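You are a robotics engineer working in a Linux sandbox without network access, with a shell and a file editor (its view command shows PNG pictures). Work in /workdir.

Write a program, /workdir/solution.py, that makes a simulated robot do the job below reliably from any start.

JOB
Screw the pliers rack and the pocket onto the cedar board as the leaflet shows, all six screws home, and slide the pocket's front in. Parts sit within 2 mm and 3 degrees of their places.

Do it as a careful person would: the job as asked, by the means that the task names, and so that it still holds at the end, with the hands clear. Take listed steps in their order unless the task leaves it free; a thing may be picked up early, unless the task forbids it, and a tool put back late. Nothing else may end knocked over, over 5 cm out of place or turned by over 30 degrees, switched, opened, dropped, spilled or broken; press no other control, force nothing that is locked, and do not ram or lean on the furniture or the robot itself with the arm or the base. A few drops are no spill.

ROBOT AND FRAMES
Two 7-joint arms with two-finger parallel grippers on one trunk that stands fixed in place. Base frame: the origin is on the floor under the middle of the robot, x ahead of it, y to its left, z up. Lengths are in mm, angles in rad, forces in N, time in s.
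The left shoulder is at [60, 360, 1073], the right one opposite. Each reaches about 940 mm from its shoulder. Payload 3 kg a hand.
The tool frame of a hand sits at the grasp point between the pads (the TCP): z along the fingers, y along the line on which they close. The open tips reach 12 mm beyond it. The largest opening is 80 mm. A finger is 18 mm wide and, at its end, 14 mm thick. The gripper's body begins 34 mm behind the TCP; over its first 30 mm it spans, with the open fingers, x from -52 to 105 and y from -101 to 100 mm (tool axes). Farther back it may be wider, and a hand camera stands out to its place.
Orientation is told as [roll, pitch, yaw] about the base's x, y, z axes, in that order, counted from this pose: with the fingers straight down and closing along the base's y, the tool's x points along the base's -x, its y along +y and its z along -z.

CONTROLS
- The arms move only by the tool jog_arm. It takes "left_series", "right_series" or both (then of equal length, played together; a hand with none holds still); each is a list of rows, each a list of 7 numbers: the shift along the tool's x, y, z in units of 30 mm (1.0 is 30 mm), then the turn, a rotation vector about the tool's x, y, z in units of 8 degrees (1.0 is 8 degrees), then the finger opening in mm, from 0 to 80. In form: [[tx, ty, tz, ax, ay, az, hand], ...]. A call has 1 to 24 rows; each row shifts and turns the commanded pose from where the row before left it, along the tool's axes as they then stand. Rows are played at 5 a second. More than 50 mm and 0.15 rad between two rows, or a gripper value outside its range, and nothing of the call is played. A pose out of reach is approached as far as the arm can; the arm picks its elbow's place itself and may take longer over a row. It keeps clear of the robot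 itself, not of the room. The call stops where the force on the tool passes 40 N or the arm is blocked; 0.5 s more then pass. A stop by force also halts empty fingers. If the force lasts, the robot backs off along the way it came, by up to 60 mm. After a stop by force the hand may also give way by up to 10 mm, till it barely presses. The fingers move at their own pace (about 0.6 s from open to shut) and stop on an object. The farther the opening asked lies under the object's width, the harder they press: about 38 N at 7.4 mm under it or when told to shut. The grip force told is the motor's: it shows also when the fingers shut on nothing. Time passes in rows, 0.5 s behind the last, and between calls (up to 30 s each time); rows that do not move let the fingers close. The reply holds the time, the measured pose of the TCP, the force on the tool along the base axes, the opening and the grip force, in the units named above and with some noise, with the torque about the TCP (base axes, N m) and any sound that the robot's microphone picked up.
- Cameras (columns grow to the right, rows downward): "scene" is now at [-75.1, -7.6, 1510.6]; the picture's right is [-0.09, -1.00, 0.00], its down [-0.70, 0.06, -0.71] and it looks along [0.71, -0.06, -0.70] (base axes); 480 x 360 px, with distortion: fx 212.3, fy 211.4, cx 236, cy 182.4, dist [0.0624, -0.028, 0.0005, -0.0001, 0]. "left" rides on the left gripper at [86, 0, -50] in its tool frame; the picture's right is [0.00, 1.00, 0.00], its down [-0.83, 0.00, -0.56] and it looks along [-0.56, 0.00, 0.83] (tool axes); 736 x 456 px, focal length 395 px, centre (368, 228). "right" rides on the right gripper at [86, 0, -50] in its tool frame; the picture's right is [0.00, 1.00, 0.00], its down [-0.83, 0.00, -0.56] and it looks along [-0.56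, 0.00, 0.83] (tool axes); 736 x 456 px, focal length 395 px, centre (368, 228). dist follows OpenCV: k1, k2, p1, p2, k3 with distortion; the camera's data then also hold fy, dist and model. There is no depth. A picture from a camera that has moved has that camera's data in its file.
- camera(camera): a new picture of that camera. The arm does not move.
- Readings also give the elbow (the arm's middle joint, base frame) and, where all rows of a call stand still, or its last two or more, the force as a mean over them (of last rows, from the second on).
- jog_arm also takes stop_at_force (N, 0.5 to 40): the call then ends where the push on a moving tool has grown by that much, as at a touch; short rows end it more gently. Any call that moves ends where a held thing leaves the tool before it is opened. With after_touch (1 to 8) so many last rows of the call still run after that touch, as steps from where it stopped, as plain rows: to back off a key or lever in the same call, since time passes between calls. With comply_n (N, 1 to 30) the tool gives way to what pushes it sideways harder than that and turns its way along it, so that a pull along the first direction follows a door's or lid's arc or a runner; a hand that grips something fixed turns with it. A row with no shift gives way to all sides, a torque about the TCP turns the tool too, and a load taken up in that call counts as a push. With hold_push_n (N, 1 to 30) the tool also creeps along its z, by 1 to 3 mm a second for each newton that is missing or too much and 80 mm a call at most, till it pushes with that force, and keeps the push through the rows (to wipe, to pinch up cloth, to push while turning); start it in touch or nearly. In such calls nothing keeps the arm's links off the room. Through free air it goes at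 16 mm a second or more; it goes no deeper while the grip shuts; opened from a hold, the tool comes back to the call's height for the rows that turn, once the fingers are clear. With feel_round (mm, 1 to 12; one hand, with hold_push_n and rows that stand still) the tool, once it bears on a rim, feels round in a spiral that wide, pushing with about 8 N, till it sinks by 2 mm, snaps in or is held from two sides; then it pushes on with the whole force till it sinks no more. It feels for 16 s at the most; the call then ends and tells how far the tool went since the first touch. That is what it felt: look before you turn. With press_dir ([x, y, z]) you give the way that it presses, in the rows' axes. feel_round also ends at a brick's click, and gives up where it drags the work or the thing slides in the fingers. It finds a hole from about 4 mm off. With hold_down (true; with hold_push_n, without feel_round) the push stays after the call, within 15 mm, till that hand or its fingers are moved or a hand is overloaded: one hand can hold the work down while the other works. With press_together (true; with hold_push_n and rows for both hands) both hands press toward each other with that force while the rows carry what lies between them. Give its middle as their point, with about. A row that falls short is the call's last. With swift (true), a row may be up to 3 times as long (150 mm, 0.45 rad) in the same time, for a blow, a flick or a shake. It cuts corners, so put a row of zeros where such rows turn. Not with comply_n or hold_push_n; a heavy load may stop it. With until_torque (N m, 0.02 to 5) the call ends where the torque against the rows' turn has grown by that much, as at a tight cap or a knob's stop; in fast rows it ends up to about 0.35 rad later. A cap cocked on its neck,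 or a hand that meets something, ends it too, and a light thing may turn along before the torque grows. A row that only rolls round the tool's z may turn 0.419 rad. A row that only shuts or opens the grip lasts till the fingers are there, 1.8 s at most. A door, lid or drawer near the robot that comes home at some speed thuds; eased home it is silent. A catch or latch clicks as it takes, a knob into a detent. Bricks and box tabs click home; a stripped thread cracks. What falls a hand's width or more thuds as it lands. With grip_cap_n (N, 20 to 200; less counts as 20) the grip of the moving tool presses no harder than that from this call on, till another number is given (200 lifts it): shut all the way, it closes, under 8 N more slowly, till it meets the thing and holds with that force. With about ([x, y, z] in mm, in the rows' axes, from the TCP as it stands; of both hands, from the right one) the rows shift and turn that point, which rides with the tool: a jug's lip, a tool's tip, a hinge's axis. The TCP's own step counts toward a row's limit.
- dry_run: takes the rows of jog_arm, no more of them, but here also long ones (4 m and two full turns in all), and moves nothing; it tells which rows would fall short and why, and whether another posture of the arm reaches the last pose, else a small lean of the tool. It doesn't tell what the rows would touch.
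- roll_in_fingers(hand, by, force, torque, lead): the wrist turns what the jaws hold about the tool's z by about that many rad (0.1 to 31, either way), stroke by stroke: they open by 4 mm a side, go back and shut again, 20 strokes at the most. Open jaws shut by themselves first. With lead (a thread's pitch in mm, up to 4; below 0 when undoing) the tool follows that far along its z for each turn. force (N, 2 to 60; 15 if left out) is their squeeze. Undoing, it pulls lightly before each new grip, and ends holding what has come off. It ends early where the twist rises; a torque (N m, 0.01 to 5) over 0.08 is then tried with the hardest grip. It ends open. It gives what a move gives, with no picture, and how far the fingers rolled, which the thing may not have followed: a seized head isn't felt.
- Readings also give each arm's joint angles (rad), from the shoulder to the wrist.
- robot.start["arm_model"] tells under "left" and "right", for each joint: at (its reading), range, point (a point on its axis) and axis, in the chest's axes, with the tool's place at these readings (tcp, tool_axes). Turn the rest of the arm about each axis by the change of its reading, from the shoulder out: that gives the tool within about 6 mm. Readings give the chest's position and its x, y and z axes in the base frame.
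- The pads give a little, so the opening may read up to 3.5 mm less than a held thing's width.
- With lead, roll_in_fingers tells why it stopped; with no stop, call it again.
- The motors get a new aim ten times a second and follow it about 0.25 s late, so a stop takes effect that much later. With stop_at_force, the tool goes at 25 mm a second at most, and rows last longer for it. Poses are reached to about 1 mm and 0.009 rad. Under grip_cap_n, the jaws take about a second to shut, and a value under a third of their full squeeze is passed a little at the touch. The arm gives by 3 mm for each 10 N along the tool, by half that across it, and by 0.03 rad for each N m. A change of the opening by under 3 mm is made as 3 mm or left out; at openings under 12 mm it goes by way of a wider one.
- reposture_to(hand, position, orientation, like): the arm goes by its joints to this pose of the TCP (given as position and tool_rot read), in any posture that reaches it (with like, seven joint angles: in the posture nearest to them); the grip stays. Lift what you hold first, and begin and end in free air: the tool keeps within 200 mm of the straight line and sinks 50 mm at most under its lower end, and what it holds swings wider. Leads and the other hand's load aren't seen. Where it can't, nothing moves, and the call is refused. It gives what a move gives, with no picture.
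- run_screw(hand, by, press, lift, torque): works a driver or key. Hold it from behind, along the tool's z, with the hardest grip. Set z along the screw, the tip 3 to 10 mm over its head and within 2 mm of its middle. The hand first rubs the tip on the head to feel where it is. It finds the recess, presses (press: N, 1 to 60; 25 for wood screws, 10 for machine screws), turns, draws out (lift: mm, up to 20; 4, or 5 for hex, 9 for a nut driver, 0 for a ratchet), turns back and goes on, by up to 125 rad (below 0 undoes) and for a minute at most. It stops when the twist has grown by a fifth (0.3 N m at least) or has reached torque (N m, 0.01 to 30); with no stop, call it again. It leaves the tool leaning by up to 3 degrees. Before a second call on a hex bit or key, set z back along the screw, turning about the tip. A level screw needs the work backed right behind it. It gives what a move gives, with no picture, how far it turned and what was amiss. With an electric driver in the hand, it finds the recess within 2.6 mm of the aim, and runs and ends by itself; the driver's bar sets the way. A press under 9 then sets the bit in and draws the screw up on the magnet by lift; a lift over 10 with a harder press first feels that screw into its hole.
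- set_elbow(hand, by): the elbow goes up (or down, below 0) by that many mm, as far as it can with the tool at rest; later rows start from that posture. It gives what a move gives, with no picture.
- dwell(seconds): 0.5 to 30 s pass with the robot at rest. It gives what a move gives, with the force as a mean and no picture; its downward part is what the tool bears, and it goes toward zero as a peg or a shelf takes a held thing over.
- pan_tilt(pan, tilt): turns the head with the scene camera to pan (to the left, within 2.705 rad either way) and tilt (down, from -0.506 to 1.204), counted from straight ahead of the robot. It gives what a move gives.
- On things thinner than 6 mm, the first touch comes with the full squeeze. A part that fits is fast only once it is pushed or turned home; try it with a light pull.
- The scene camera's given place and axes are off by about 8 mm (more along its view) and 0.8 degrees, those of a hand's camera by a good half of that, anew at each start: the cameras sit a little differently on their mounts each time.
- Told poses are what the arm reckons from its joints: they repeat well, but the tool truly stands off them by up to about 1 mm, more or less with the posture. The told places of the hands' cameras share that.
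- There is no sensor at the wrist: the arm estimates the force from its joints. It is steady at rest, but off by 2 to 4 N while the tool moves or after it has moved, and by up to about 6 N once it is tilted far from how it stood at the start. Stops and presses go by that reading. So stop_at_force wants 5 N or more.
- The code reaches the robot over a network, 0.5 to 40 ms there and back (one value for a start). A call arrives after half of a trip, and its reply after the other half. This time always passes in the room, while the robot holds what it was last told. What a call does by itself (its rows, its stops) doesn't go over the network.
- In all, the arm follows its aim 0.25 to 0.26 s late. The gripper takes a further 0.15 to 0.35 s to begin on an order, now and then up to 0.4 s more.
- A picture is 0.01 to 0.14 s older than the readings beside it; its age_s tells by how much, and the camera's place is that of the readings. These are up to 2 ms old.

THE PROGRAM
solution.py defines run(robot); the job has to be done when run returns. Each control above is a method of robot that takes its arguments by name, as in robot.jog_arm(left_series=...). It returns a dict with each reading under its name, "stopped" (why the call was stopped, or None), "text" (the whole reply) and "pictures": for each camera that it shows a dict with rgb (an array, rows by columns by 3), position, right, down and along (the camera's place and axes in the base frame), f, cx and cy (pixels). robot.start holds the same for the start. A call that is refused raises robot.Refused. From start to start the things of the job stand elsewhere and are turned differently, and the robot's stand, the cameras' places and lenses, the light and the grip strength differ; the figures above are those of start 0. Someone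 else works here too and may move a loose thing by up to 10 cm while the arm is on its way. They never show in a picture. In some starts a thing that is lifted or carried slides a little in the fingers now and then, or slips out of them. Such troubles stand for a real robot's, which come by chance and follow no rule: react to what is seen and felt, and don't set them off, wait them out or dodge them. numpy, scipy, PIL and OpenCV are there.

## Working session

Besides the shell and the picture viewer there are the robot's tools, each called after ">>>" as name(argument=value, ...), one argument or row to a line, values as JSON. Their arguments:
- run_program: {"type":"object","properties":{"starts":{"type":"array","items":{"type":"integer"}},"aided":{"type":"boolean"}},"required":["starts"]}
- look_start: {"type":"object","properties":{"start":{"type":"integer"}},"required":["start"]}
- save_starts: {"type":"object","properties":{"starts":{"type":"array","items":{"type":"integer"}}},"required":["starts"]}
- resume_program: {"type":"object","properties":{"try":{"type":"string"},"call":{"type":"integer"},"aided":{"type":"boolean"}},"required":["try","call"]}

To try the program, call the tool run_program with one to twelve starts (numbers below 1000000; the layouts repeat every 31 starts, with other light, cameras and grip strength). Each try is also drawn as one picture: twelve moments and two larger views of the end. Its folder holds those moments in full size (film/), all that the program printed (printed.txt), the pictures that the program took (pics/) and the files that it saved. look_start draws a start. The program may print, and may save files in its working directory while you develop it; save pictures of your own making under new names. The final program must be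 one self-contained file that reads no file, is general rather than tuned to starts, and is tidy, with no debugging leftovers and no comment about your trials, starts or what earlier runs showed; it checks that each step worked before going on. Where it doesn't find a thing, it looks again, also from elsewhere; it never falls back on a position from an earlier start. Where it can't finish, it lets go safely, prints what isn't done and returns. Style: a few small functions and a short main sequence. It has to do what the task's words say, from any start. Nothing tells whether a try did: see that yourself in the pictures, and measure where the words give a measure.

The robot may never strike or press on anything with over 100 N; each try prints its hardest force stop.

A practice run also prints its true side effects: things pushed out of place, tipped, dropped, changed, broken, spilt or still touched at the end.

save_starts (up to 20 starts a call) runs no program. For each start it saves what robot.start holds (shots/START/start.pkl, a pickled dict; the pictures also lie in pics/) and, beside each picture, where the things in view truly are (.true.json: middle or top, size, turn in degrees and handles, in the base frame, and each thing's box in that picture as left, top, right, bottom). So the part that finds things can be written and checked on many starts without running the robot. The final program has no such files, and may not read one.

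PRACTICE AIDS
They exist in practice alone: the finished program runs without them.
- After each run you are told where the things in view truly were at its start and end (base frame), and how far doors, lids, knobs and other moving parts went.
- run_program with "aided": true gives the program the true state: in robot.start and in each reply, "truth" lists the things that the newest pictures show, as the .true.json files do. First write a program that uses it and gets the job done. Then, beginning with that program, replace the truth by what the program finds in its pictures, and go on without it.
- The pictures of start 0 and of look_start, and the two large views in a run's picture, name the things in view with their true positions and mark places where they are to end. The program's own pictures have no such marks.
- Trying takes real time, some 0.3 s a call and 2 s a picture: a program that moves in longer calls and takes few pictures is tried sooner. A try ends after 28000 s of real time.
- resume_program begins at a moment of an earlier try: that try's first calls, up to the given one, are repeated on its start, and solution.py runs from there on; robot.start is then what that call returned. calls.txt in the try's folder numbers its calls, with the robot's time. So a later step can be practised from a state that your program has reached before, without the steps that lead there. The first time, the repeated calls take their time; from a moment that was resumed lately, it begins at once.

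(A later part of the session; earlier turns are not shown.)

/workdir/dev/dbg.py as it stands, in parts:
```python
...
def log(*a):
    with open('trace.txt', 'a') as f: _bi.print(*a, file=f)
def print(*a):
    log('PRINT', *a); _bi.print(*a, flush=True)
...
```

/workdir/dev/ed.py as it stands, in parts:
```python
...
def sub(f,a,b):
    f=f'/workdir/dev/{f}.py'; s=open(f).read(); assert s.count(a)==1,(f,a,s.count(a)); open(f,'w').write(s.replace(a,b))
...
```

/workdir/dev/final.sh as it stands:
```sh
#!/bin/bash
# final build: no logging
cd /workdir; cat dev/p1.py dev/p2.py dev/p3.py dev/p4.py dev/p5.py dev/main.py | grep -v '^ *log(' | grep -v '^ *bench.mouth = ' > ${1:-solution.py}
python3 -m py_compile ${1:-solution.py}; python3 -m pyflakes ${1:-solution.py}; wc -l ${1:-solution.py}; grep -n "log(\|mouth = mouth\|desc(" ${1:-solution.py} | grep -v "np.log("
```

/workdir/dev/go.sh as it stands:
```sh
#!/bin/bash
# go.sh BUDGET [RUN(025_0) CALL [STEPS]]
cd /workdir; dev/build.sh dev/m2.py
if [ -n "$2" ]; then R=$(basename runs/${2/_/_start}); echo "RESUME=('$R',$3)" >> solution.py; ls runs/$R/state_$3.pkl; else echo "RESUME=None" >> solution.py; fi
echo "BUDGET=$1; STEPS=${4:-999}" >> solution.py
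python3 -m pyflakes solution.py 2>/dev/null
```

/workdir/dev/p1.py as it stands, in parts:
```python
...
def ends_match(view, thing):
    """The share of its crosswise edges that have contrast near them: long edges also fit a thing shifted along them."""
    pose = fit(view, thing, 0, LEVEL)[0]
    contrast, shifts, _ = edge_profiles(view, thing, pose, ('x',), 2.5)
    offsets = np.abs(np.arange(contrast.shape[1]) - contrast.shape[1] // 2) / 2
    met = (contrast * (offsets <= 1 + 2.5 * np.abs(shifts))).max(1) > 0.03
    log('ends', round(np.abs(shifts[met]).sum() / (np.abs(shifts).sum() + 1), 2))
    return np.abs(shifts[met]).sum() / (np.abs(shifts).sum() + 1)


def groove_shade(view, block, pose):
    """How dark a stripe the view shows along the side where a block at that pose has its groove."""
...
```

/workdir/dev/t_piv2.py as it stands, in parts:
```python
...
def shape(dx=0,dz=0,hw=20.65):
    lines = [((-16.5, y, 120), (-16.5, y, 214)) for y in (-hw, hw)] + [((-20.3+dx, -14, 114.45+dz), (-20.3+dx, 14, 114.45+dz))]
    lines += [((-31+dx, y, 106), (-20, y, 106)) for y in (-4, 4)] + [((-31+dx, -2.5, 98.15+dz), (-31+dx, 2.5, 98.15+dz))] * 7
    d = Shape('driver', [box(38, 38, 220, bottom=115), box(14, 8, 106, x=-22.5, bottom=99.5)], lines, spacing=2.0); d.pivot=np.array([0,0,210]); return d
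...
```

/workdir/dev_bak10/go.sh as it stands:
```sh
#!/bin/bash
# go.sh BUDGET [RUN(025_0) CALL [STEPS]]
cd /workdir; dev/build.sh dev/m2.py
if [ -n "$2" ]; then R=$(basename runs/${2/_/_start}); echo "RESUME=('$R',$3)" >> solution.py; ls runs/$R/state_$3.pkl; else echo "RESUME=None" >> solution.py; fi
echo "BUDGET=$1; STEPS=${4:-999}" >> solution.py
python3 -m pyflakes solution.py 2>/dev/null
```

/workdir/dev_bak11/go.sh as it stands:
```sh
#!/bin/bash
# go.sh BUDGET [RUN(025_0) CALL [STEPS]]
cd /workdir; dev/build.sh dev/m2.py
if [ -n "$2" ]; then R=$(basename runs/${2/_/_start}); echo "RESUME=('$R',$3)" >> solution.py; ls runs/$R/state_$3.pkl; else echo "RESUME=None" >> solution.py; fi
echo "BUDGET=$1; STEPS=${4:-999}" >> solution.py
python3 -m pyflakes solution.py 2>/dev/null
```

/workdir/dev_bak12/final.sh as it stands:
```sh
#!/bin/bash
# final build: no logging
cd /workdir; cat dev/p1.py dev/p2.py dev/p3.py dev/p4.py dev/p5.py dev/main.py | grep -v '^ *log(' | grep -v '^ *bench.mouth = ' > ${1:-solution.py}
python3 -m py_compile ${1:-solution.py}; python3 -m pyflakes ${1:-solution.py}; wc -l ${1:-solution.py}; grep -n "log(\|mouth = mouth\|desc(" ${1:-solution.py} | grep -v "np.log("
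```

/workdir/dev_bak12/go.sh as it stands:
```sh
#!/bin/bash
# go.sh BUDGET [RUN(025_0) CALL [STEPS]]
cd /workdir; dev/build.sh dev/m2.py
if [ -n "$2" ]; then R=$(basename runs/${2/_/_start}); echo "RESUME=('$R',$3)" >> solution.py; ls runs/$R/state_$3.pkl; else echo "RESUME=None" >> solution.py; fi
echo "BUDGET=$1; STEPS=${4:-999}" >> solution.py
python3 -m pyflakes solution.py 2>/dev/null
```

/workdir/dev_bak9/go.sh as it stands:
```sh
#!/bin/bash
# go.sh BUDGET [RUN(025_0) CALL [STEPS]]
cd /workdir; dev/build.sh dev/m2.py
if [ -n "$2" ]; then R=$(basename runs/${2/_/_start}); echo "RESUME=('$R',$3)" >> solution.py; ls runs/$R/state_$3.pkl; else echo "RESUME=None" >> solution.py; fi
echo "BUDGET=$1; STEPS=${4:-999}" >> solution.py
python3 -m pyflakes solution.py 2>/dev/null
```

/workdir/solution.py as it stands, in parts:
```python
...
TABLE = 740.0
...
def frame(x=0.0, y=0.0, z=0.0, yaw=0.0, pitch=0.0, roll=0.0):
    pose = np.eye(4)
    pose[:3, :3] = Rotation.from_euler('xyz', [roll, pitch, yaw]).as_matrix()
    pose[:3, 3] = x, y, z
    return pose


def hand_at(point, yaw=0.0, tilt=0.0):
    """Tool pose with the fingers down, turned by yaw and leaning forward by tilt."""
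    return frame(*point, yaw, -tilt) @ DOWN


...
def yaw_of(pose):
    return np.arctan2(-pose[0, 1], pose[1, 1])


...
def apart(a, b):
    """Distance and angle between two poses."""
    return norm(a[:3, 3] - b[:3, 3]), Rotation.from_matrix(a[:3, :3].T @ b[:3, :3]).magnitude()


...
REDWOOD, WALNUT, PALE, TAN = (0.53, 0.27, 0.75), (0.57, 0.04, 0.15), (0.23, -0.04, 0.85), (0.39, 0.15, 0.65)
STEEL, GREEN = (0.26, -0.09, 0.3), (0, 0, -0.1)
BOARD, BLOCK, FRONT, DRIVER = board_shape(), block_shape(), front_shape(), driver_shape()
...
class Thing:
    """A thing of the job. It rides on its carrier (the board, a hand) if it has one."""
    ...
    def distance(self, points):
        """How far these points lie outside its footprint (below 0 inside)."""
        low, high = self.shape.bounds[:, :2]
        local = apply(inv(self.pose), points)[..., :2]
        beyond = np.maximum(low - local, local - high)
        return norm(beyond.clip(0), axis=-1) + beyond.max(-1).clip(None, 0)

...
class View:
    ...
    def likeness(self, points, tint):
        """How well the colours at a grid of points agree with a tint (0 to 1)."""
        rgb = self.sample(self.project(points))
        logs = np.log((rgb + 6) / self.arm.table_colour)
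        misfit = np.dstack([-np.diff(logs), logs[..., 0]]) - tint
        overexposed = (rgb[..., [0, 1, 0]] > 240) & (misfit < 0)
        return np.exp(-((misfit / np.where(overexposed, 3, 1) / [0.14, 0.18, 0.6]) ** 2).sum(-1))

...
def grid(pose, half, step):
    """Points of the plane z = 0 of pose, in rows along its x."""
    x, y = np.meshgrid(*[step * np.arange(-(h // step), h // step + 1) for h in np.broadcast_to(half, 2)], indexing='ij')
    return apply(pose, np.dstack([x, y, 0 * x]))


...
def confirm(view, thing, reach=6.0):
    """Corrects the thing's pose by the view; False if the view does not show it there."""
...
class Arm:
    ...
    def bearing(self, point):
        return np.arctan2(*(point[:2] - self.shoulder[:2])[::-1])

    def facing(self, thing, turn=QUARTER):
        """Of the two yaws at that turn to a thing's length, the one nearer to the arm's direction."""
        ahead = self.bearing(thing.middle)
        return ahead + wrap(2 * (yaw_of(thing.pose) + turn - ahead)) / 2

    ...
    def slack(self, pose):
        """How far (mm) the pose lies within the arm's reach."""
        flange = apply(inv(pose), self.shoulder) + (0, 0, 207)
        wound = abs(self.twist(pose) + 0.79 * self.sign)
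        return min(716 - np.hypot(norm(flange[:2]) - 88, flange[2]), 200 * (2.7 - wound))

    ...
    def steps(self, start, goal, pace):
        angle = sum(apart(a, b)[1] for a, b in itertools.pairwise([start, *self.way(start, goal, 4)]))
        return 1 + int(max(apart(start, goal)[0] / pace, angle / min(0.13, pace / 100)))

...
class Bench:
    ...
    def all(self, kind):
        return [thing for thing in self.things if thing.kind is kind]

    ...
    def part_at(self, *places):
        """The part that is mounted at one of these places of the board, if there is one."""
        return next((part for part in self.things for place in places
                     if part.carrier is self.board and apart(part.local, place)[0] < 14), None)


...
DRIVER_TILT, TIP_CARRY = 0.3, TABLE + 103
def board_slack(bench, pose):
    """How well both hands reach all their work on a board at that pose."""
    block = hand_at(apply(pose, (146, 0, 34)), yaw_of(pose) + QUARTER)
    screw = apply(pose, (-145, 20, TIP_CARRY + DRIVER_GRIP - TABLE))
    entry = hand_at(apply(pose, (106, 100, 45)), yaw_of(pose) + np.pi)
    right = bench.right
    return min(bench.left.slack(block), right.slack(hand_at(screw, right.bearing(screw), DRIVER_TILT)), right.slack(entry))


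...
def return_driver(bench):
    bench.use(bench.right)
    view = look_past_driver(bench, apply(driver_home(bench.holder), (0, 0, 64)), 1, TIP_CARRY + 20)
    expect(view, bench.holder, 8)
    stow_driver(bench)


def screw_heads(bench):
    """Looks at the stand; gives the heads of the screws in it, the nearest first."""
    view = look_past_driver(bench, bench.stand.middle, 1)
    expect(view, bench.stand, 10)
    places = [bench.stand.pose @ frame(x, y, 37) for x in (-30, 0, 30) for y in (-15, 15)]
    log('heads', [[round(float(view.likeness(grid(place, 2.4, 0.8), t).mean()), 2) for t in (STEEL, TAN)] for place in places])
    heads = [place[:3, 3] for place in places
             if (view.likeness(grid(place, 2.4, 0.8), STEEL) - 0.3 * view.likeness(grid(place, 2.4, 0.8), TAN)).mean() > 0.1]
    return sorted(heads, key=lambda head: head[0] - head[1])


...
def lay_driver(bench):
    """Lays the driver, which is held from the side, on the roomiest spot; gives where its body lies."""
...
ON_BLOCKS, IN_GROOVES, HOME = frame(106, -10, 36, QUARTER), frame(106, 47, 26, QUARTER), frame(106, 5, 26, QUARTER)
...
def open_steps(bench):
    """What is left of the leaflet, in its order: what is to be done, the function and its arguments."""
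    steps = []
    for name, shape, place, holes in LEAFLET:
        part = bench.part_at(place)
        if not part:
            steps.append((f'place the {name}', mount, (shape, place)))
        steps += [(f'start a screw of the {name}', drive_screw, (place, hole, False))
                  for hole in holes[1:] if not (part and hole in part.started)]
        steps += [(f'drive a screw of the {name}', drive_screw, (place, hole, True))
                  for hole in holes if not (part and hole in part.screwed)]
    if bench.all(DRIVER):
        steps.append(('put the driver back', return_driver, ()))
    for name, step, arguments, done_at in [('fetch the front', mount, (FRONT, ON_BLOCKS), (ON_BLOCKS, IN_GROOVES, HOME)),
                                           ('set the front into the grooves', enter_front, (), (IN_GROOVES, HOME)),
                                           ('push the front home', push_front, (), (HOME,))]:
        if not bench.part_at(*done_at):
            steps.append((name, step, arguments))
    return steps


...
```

View /workdir/pics/m.png

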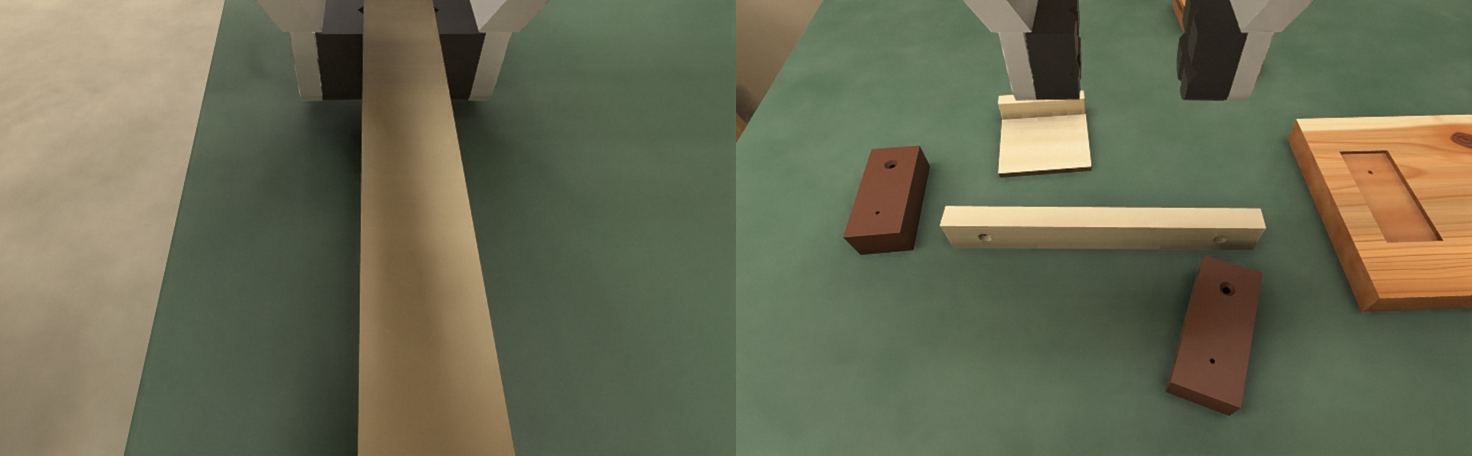

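View /workdir/runs/080_start213/pics/177_left.png

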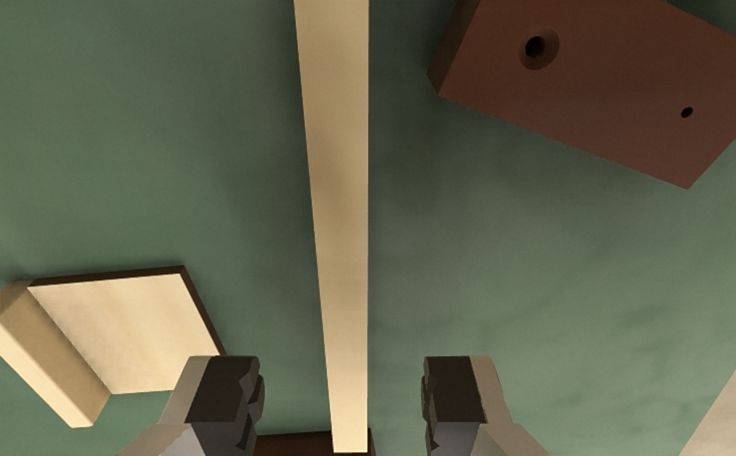

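```bash
cd /workdir/dev; cat ed.py; python3 - <<'E'
from ed import *
sub('p1',"    return np.abs(shifts[met]).sum() / (np.abs(shifts).sum() + 1)\n\n\ndef groove","    return (np.abs(shifts[met]).sum() + 1) / (np.abs(shifts).sum() + 1)\n\n\ndef groove")
E
cd ..; dev/final.sh /tmp/f.py; python3 dev/lint.py /tmp/f.py | grep -v '^long'; awk 'length>120{print NR": "$0}' /tmp/f.py
```

```text
import re
def sub(f,a,b):
    f=f'/workdir/dev/{f}.py'; s=open(f).read(); assert s.count(a)==1,(f,a,s.count(a)); open(f,'w').write(s.replace(a,b))
def func(f,name,new):
    import ast
    f=f'/workdir/dev/{f}.py'; s=open(f).read(); n=[x for x in ast.walk(ast.parse(s)) if isinstance(x,ast.FunctionDef) and x.name==name]; assert len(n)==1,name
    L=s.split('\n'); L[n[0].lineno-1:n[0].end_lineno]=new.strip('\n').split('\n'); open(f,'w').write('\n'.join(L))
1803 /tmp/f.py
unused top set()
unused attrs set()
136:     lines = [((-16.5, y, 120), (-16.5, y, 214)) for y in (-20.65, 20.65)] + [((-19.05, -14, 112.85), (-19.05, 14, 112.85))]
289:     x, y = np.meshgrid(*[step * np.arange(-(h // step), h // step + 1) for h in np.broadcast_to(half, 2)], indexing='ij')
666: OUTLOOKS = [(500, 220, 1100, 0), (540, 340, 1060, 0.25), (560, 140, 1080, 0), (560, 380, 1060, 0), (420, 260, 1140, 0.15)]
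750:     levels = {TABLE} | {round(thing.top) for thing in bench.things if thing.distance(target) < 70 and thing.top < TABLE + 55}
779:                 if not any(confirm(view, thing, 10) for view in sorted(facing, key=lambda v: apart(v.tool, thing.pose))):
791:     """The board's pilot holes that the view shows, with their pixels, allowing for a camera that sits far off its place."""
1009:     touches = [hand_at(point, arm.bearing(point) + np.pi, -tilt) for point in points for tilt in np.arange(0, 0.9, 0.05)]
1116:     """Takes the handiest loose part of that shape. Gives it, its grip, and the turn by which it may differ from goal."""
1179:     return min(bench.left.slack(block), right.slack(hand_at(screw, right.bearing(screw), DRIVER_TILT)), right.slack(entry))
1185:     return [Thing(BOARD, frame(*start[:2, 3] + shift * [t ** bend, 1 - (1 - t) ** bend], TABLE, yaw_of(start) + t * turn))
1197:     for room, (_, goal), bend in itertools.product((16, 5), sorted(rated, key=lambda rating: -rating[0]), (1, 1.5, 2, 4)):
1384:              if (view.likeness(grid(place, 2.4, 0.8), STEEL) - 0.3 * view.likeness(grid(place, 2.4, 0.8), TAN)).mean() > 0.1]
1467:     """Corrects the board's pose by a view past the held driver; gives the view and where it shows that point of the board."""
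1474:     """Screws the part at that place on the board through its hole at that x: home, or only till the screw has bitten."""
1725:     for name, step, arguments, done_at in [('fetch the front', mount, (FRONT, ON_BLOCKS), (ON_BLOCKS, IN_GROOVES, HOME)),
python3.13: No module named pyflakes
```

```bash
cd /workdir/dev; python3 - <<'E'
from ed import *
sub('p1',"""    lines = [((-16.5, y, 120), (-16.5, y, 214)) for y in (-20.65, 20.65)] + [((-19.05, -14, 112.85), (-19.05, 14, 112.85))]
    lines += [((-29.75, y, 106), (-20, y, 106)) for y in (-4, 4)] + [((-29.75, -2.5, 96.55), (-29.75, 2.5, 96.55))] * 7
""","""    lines = [((-16.5, y, 120), (-16.5, y, 214)) for y in (-20.65, 20.65)]
    lines += [((-19.05, -14, 112.85), (-19.05, 14, 112.85))]
    lines += [((-29.75, y, 106), (-20, y, 106)) for y in (-4, 4)] + [((-29.75, -2.5, 96.55), (-29.75, 2.5, 96.55))] * 7
""")
sub('p1',"""    x, y = np.meshgrid(*[step * np.arange(-(h // step), h // step + 1) for h in np.broadcast_to(half, 2)], indexing='ij')
""","""    counts = np.broadcast_to(half, 2) // step
    x, y = np.meshgrid(*[step * np.arange(-count, count + 1) for count in counts], indexing='ij')
""")
sub('p3',"OUTLOOKS = [(500, 220, 1100, 0), (540, 340, 1060, 0.25), (560, 140, 1080, 0), (560, 380, 1060, 0), (420, 260, 1140, 0.15)]",
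"OUTLOOKS = [(500, 220, 1100, 0), (540, 340, 1060, 0.25), (560, 140, 1080, 0), (560, 380, 1060, 0),\n            (420, 260, 1140, 0.15)]  # the left hand's place and tilt; the right hand mirrors it")
sub('p3',"    levels = {TABLE} | {round(thing.top) for thing in bench.things if thing.distance(target) < 70 and thing.top < TABLE + 55}",
"    tops = {round(thing.top) for thing in bench.things if thing.distance(target) < 70}\n    levels = {TABLE} | {top for top in tops if top < TABLE + 55}")
sub('p3',"""                if not any(confirm(view, thing, 10) for view in sorted(facing, key=lambda v: apart(v.tool, thing.pose))):
""","""                facing.sort(key=lambda view: apart(view.tool, thing.pose))
                if not any(confirm(view, thing, 10) for view in facing):
""")
sub('p3',"The board's pilot holes that the view shows, with their pixels, allowing for a camera that sits far off its place.","The board's pilot holes that the view shows, with their pixels; the camera may sit far off its place.")
sub('p4',"""    touches = [hand_at(point, arm.bearing(point) + np.pi, -tilt) for point in points for tilt in np.arange(0, 0.9, 0.05)]
""","""    touches = [hand_at(point, arm.bearing(point) + np.pi, -tilt)
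               for point in points for tilt in np.arange(0, 0.9, 0.05)]
""")
sub('p4',"Takes the handiest loose part of that shape. Gives it, its grip, and the turn by which it may differ from goal.","Takes the handiest loose part of that shape. Gives it, its grip, and the half turn of goal if that is easier.")
sub('p4',"""    right = bench.right
    return min(bench.left.slack(block), right.slack(hand_at(screw, right.bearing(screw), DRIVER_TILT)), right.slack(entry))
""","""    driving = hand_at(screw, bench.right.bearing(screw), DRIVER_TILT)
    return min(bench.left.slack(block), bench.right.slack(driving), bench.right.slack(entry))
""")
sub('p4',"""    return [Thing(BOARD, frame(*start[:2, 3] + shift * [t ** bend, 1 - (1 - t) ** bend], TABLE, yaw_of(start) + t * turn))
            for t in np.linspace(0, 1, 11)]
""","""    return [Thing(BOARD, frame(*start[:2, 3] + shift * [t ** bend, 1 - (1 - t) ** bend], TABLE,
                               yaw_of(start) + t * turn)) for t in np.linspace(0, 1, 11)]
""")
sub('p4',"""    for room, (_, goal), bend in itertools.product((16, 5), sorted(rated, key=lambda rating: -rating[0]), (1, 1.5, 2, 4)):
""","""    rated.sort(key=lambda rating: -rating[0])
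    for room, (_, goal), bend in itertools.product((16, 5), rated, (1, 1.5, 2, 4)):
""")
sub('p5',"""    places = [bench.stand.pose @ frame(x, y, 37) for x in (-30, 0, 30) for y in (-15, 15)]
    log('heads', [[round(float(view.likeness(grid(place, 2.4, 0.8), t).mean()), 2) for t in (STEEL, TAN)] for place in places])
    heads = [place[:3, 3] for place in places
             if (view.likeness(grid(place, 2.4, 0.8), STEEL) - 0.3 * view.likeness(grid(place, 2.4, 0.8), TAN)).mean() > 0.1]
""","""    places = [grid(bench.stand.pose @ frame(x, y, 37), 2.4, 0.8) for x in (-30, 0, 30) for y in (-15, 15)]
    log('heads', [[round(float(view.likeness(place, t).mean()), 2) for t in (STEEL, TAN)] for place in places])
    heads = [place.mean((0, 1)) for place in places
             if np.mean(view.likeness(place, STEEL) - 0.3 * view.likeness(place, TAN)) > 0.1]
""")
sub('p5',"Corrects the board's pose by a view past the held driver; gives the view and where it shows that point of the board.","Corrects the board's pose by a view past the held driver; gives the view and where it shows that point.")
sub('p5',"Screws the part at that place on the board through its hole at that x: home, or only till the screw has bitten.","Screws the part at that place through its hole at that x: home, or only till the screw has bitten.")
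sub('p5',"""    for name, step, arguments, done_at in [('fetch the front', mount, (FRONT, ON_BLOCKS), (ON_BLOCKS, IN_GROOVES, HOME)),
                                           ('set the front into the grooves', enter_front, (), (IN_GROOVES, HOME)),
                                           ('push the front home', push_front, (), (HOME,))]:
        if not bench.part_at(*done_at):
            steps.append((name, step, arguments))
    return steps
""","""    if not bench.part_at(ON_BLOCKS, IN_GROOVES, HOME):
        steps.append(('fetch the front', mount, (FRONT, ON_BLOCKS)))
    if not bench.part_at(IN_GROOVES, HOME):
        steps.append(('set the front into the grooves', enter_front, ()))
    if not bench.part_at(HOME):
        steps.append(('push the front home', push_front, ()))
    return steps
""")
sub('p5',"""    if bench.all(DRIVER):
        lay_driver(bench) if bench.driver_astray else return_driver(bench)
""","""    if bench.all(DRIVER) and bench.driver_astray:
        lay_driver(bench)
    elif bench.all(DRIVER):
        return_driver(bench)
""")
E
cd ..; dev/final.sh /tmp/f.py 2>/dev/null; python3 dev/lint.py /tmp/f.py; python3 - <<'E'
import sys; sys.path.insert(0,'/tmp')
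import importlib.util, numpy as np
def load(p):
    s=importlib.util.spec_from_file_location('m',p); m=importlib.util.module_from_spec(s); s.loader.exec_module(m); return m
a=load('/tmp/f.py'); b=load('/workdir/runs/060_start216/solution.py')
for h,st in [(2.4,0.8),(7,0.25),(7,0.2),((260,480),2.5),(0.4*np.array([186.,24.]),3.0),(48,16)]:
    x,y=a.grid(np.eye(4),h,st),b.grid(np.eye(4),h,st); print(x.shape,y.shape,np.abs(x-y).max(), x.mean((0,1)).round(6))
print(np.abs(a.DRIVER.points-b.DRIVER.points).max())
E
cat dev/m2.py; cat dev/dbg.py | head -70
```

```text
1813 /tmp/f.py
unused top set()
unused attrs set()
(5, 5, 3) (5, 5, 3) 0.0 [-0. -0.  0.]
(57, 57, 3) (57, 57, 3) 0.0 [0. 0. 0.]
(69, 69, 3) (69, 69, 3) 0.0 [-0.  0.  0.]
(209, 385, 3) (209, 385, 3) 0.0 [0. 0. 0.]
(49, 7, 3) (49, 7, 3) 0.0 [0. 0. 0.]
(7, 7, 3) (7, 7, 3) 0.0 [0. 0. 0.]
0.0


def run(robot):
    import traceback
    bench = load_state(robot, f'/workdir/runs/{RESUME[0]}/state_{RESUME[1]}.pkl') if RESUME else Bench(Spy(robot))
    ready, setbacks = bool(RESUME) and bench.ready, 0
    try:
        for _ in range(STEPS):
            if setbacks >= BUDGET or not open_steps(bench) or beyond_repair(bench): break
            bench.ready = ready; save_state(bench)
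            ready = attempt(bench, *open_steps(bench)[0]) if ready else attempt(bench, 'get ready', get_ready)
            setbacks += not ready
        bench.ready = ready; save_state(bench)
        if STEPS == 999: attempt(bench, 'clear the hands', clear_hands)
        for name, _, _ in open_steps(bench)[:1]:
            print('Not done:', name)
    except Exception as e:
        print('CRASH', traceback.format_exc()[-600:])


import pickle as _pickle, time as _time, builtins as _bi
def log(*a):
    with open('trace.txt', 'a') as f: _bi.print(*a, file=f)
def print(*a):
    log('PRINT', *a); _bi.print(*a, flush=True)
def desc(T):
    return np.round(T[:3,3],1).tolist()+np.degrees(Rotation.from_matrix(T[:3,:3]).as_euler('xyz'))[::-1].round(2).tolist()
def robot_keys(r): return [k for k in r if k.startswith(('left_','right_','chest','head','time'))]
class Spy:
    def __init__(s, robot, n=0):
        s._r, s.n, s.start, s.Refused = robot, n, robot.start, robot.Refused
    def __getattr__(s, name):
        f = getattr(s._r, name)
        def g(**kw):
            r = f(**kw); s.n += 1
            sides = [k[:-7] for k in kw if k.endswith('_series')] or [kw[k] for k in ('hand',) if k in kw]
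            o = {k: (len(v) if k.endswith('_series') else np.round(v,2).tolist() if isinstance(v,list) else v) for k, v in kw.items()}
            line = f'  #{s.n} {name} {o} t={r.get("time")}'
            for d in sides:
                line += f' | {r[d+"_position"]} {r[d+"_tool_rot"]} F{r[d+"_wrist_force"]} T{r[d+"_torque"]} o{r[d+"_opening"]} g{r[d+"_finger_force"]} J{np.round(r[d+"_joint angles"],1).tolist()}'
            extra = [l for l in r['text'].split('\n') if l.split(':')[0] not in robot_keys(r) and name != 'camera']
            log(line.replace('_series',''), *extra)
            return r
        return g
def save_state(bench):
    robot = bench.robot; n = robot.n
    def th(t): return (t.shape.name, None if t.local is NOWHERE else t.local, None if t.carrier is None else (t.carrier.side if isinstance(t.carrier, Arm) else bench.things.index(t.carrier)), {k:v for k,v in vars(t).items() if k not in ('shape','kind','local','carrier')}|{'sideways':t.shape is not t.kind})
    _pickle.dump(dict(n=n, things=[th(t) for t in bench.things], table=vars(bench.table), arms=[{k: v for k, v in vars(a).items() if k != 'robot'} for a in bench.arms],
        extra={k:v for k,v in vars(bench).items() if k not in ('robot','things','table','arms','left','right','board','holder','stand','outlooks')}), open(f'state_{n}.pkl', 'wb'))
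    log(f'STATE {n}')
def load_state(robot, path):
    d = _pickle.load(open(path, 'rb')); bench = Bench.__new__(Bench)
    bench.robot = Spy(robot, d['n']) if robot else None; bench.arms = []
    for a in d['arms']:
        arm = Arm.__new__(Arm); arm.squeeze=35; arm.joints=arm.easy_joints=[0,-0.1,0,2.2,0,1,0]; vars(arm).update(a); arm.robot = bench.robot; bench.arms.append(arm)
        if robot and arm.side+'_position' in robot.start: arm.note(robot.start)
    bench.left, bench.right = bench.arms; bench.outlooks = itertools.cycle(OUTLOOKS)
    bench.table = Table(); vars(bench.table).update(d['table']); bench.driver_astray=False; bench.aim_errors=globals().get('TIPERR',[]); vars(bench).update(d['extra']); bench.aim_errors=bench.aim_errors or [np.zeros(3)]
    shapes = {s.name: s for s in globals().values() if isinstance(s, Shape)}
    bench.things = [Thing(shapes[n], NOWHERE if l is None else l) for n, l, c, e in d['things']]
    bench.board, bench.holder, bench.stand = bench.things[:3]
    for t, (n, l, c, e) in zip(bench.things, d['things']):
        t.carrier = None if c is None else getattr(bench, c) if isinstance(c, str) else bench.things[c]; vars(t).update(e); t.screwed=t.screwed or []; t.load=getattr(t,'load',0); t.shape=SIDEWAYS[t.kind] if e.get('sideways') else t.kind
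    return bench
def _tints(self, points):
    logs = np.log((self.sample(self.project(points)) + 6) / self.arm.table_colour)
    return np.dstack([-np.diff(logs), logs[..., 0]])
View.tints = _tints

def told_tool(picture):
    camera = frame(*picture['position'])
    camera[:3, :3] = Rotation.from_matrix(np.column_stack([picture[k] for k in ('right', 'down', 'along')])).as_matrix()
    return camera @ inv(nominal_mount())
```

```bash
cd /workdir; dev/go.sh 14; tail -3 solution.py
```

```text
        print('CRASH', traceback.format_exc()[-600:])
RESUME=None
BUDGET=14; STEPS=999
```

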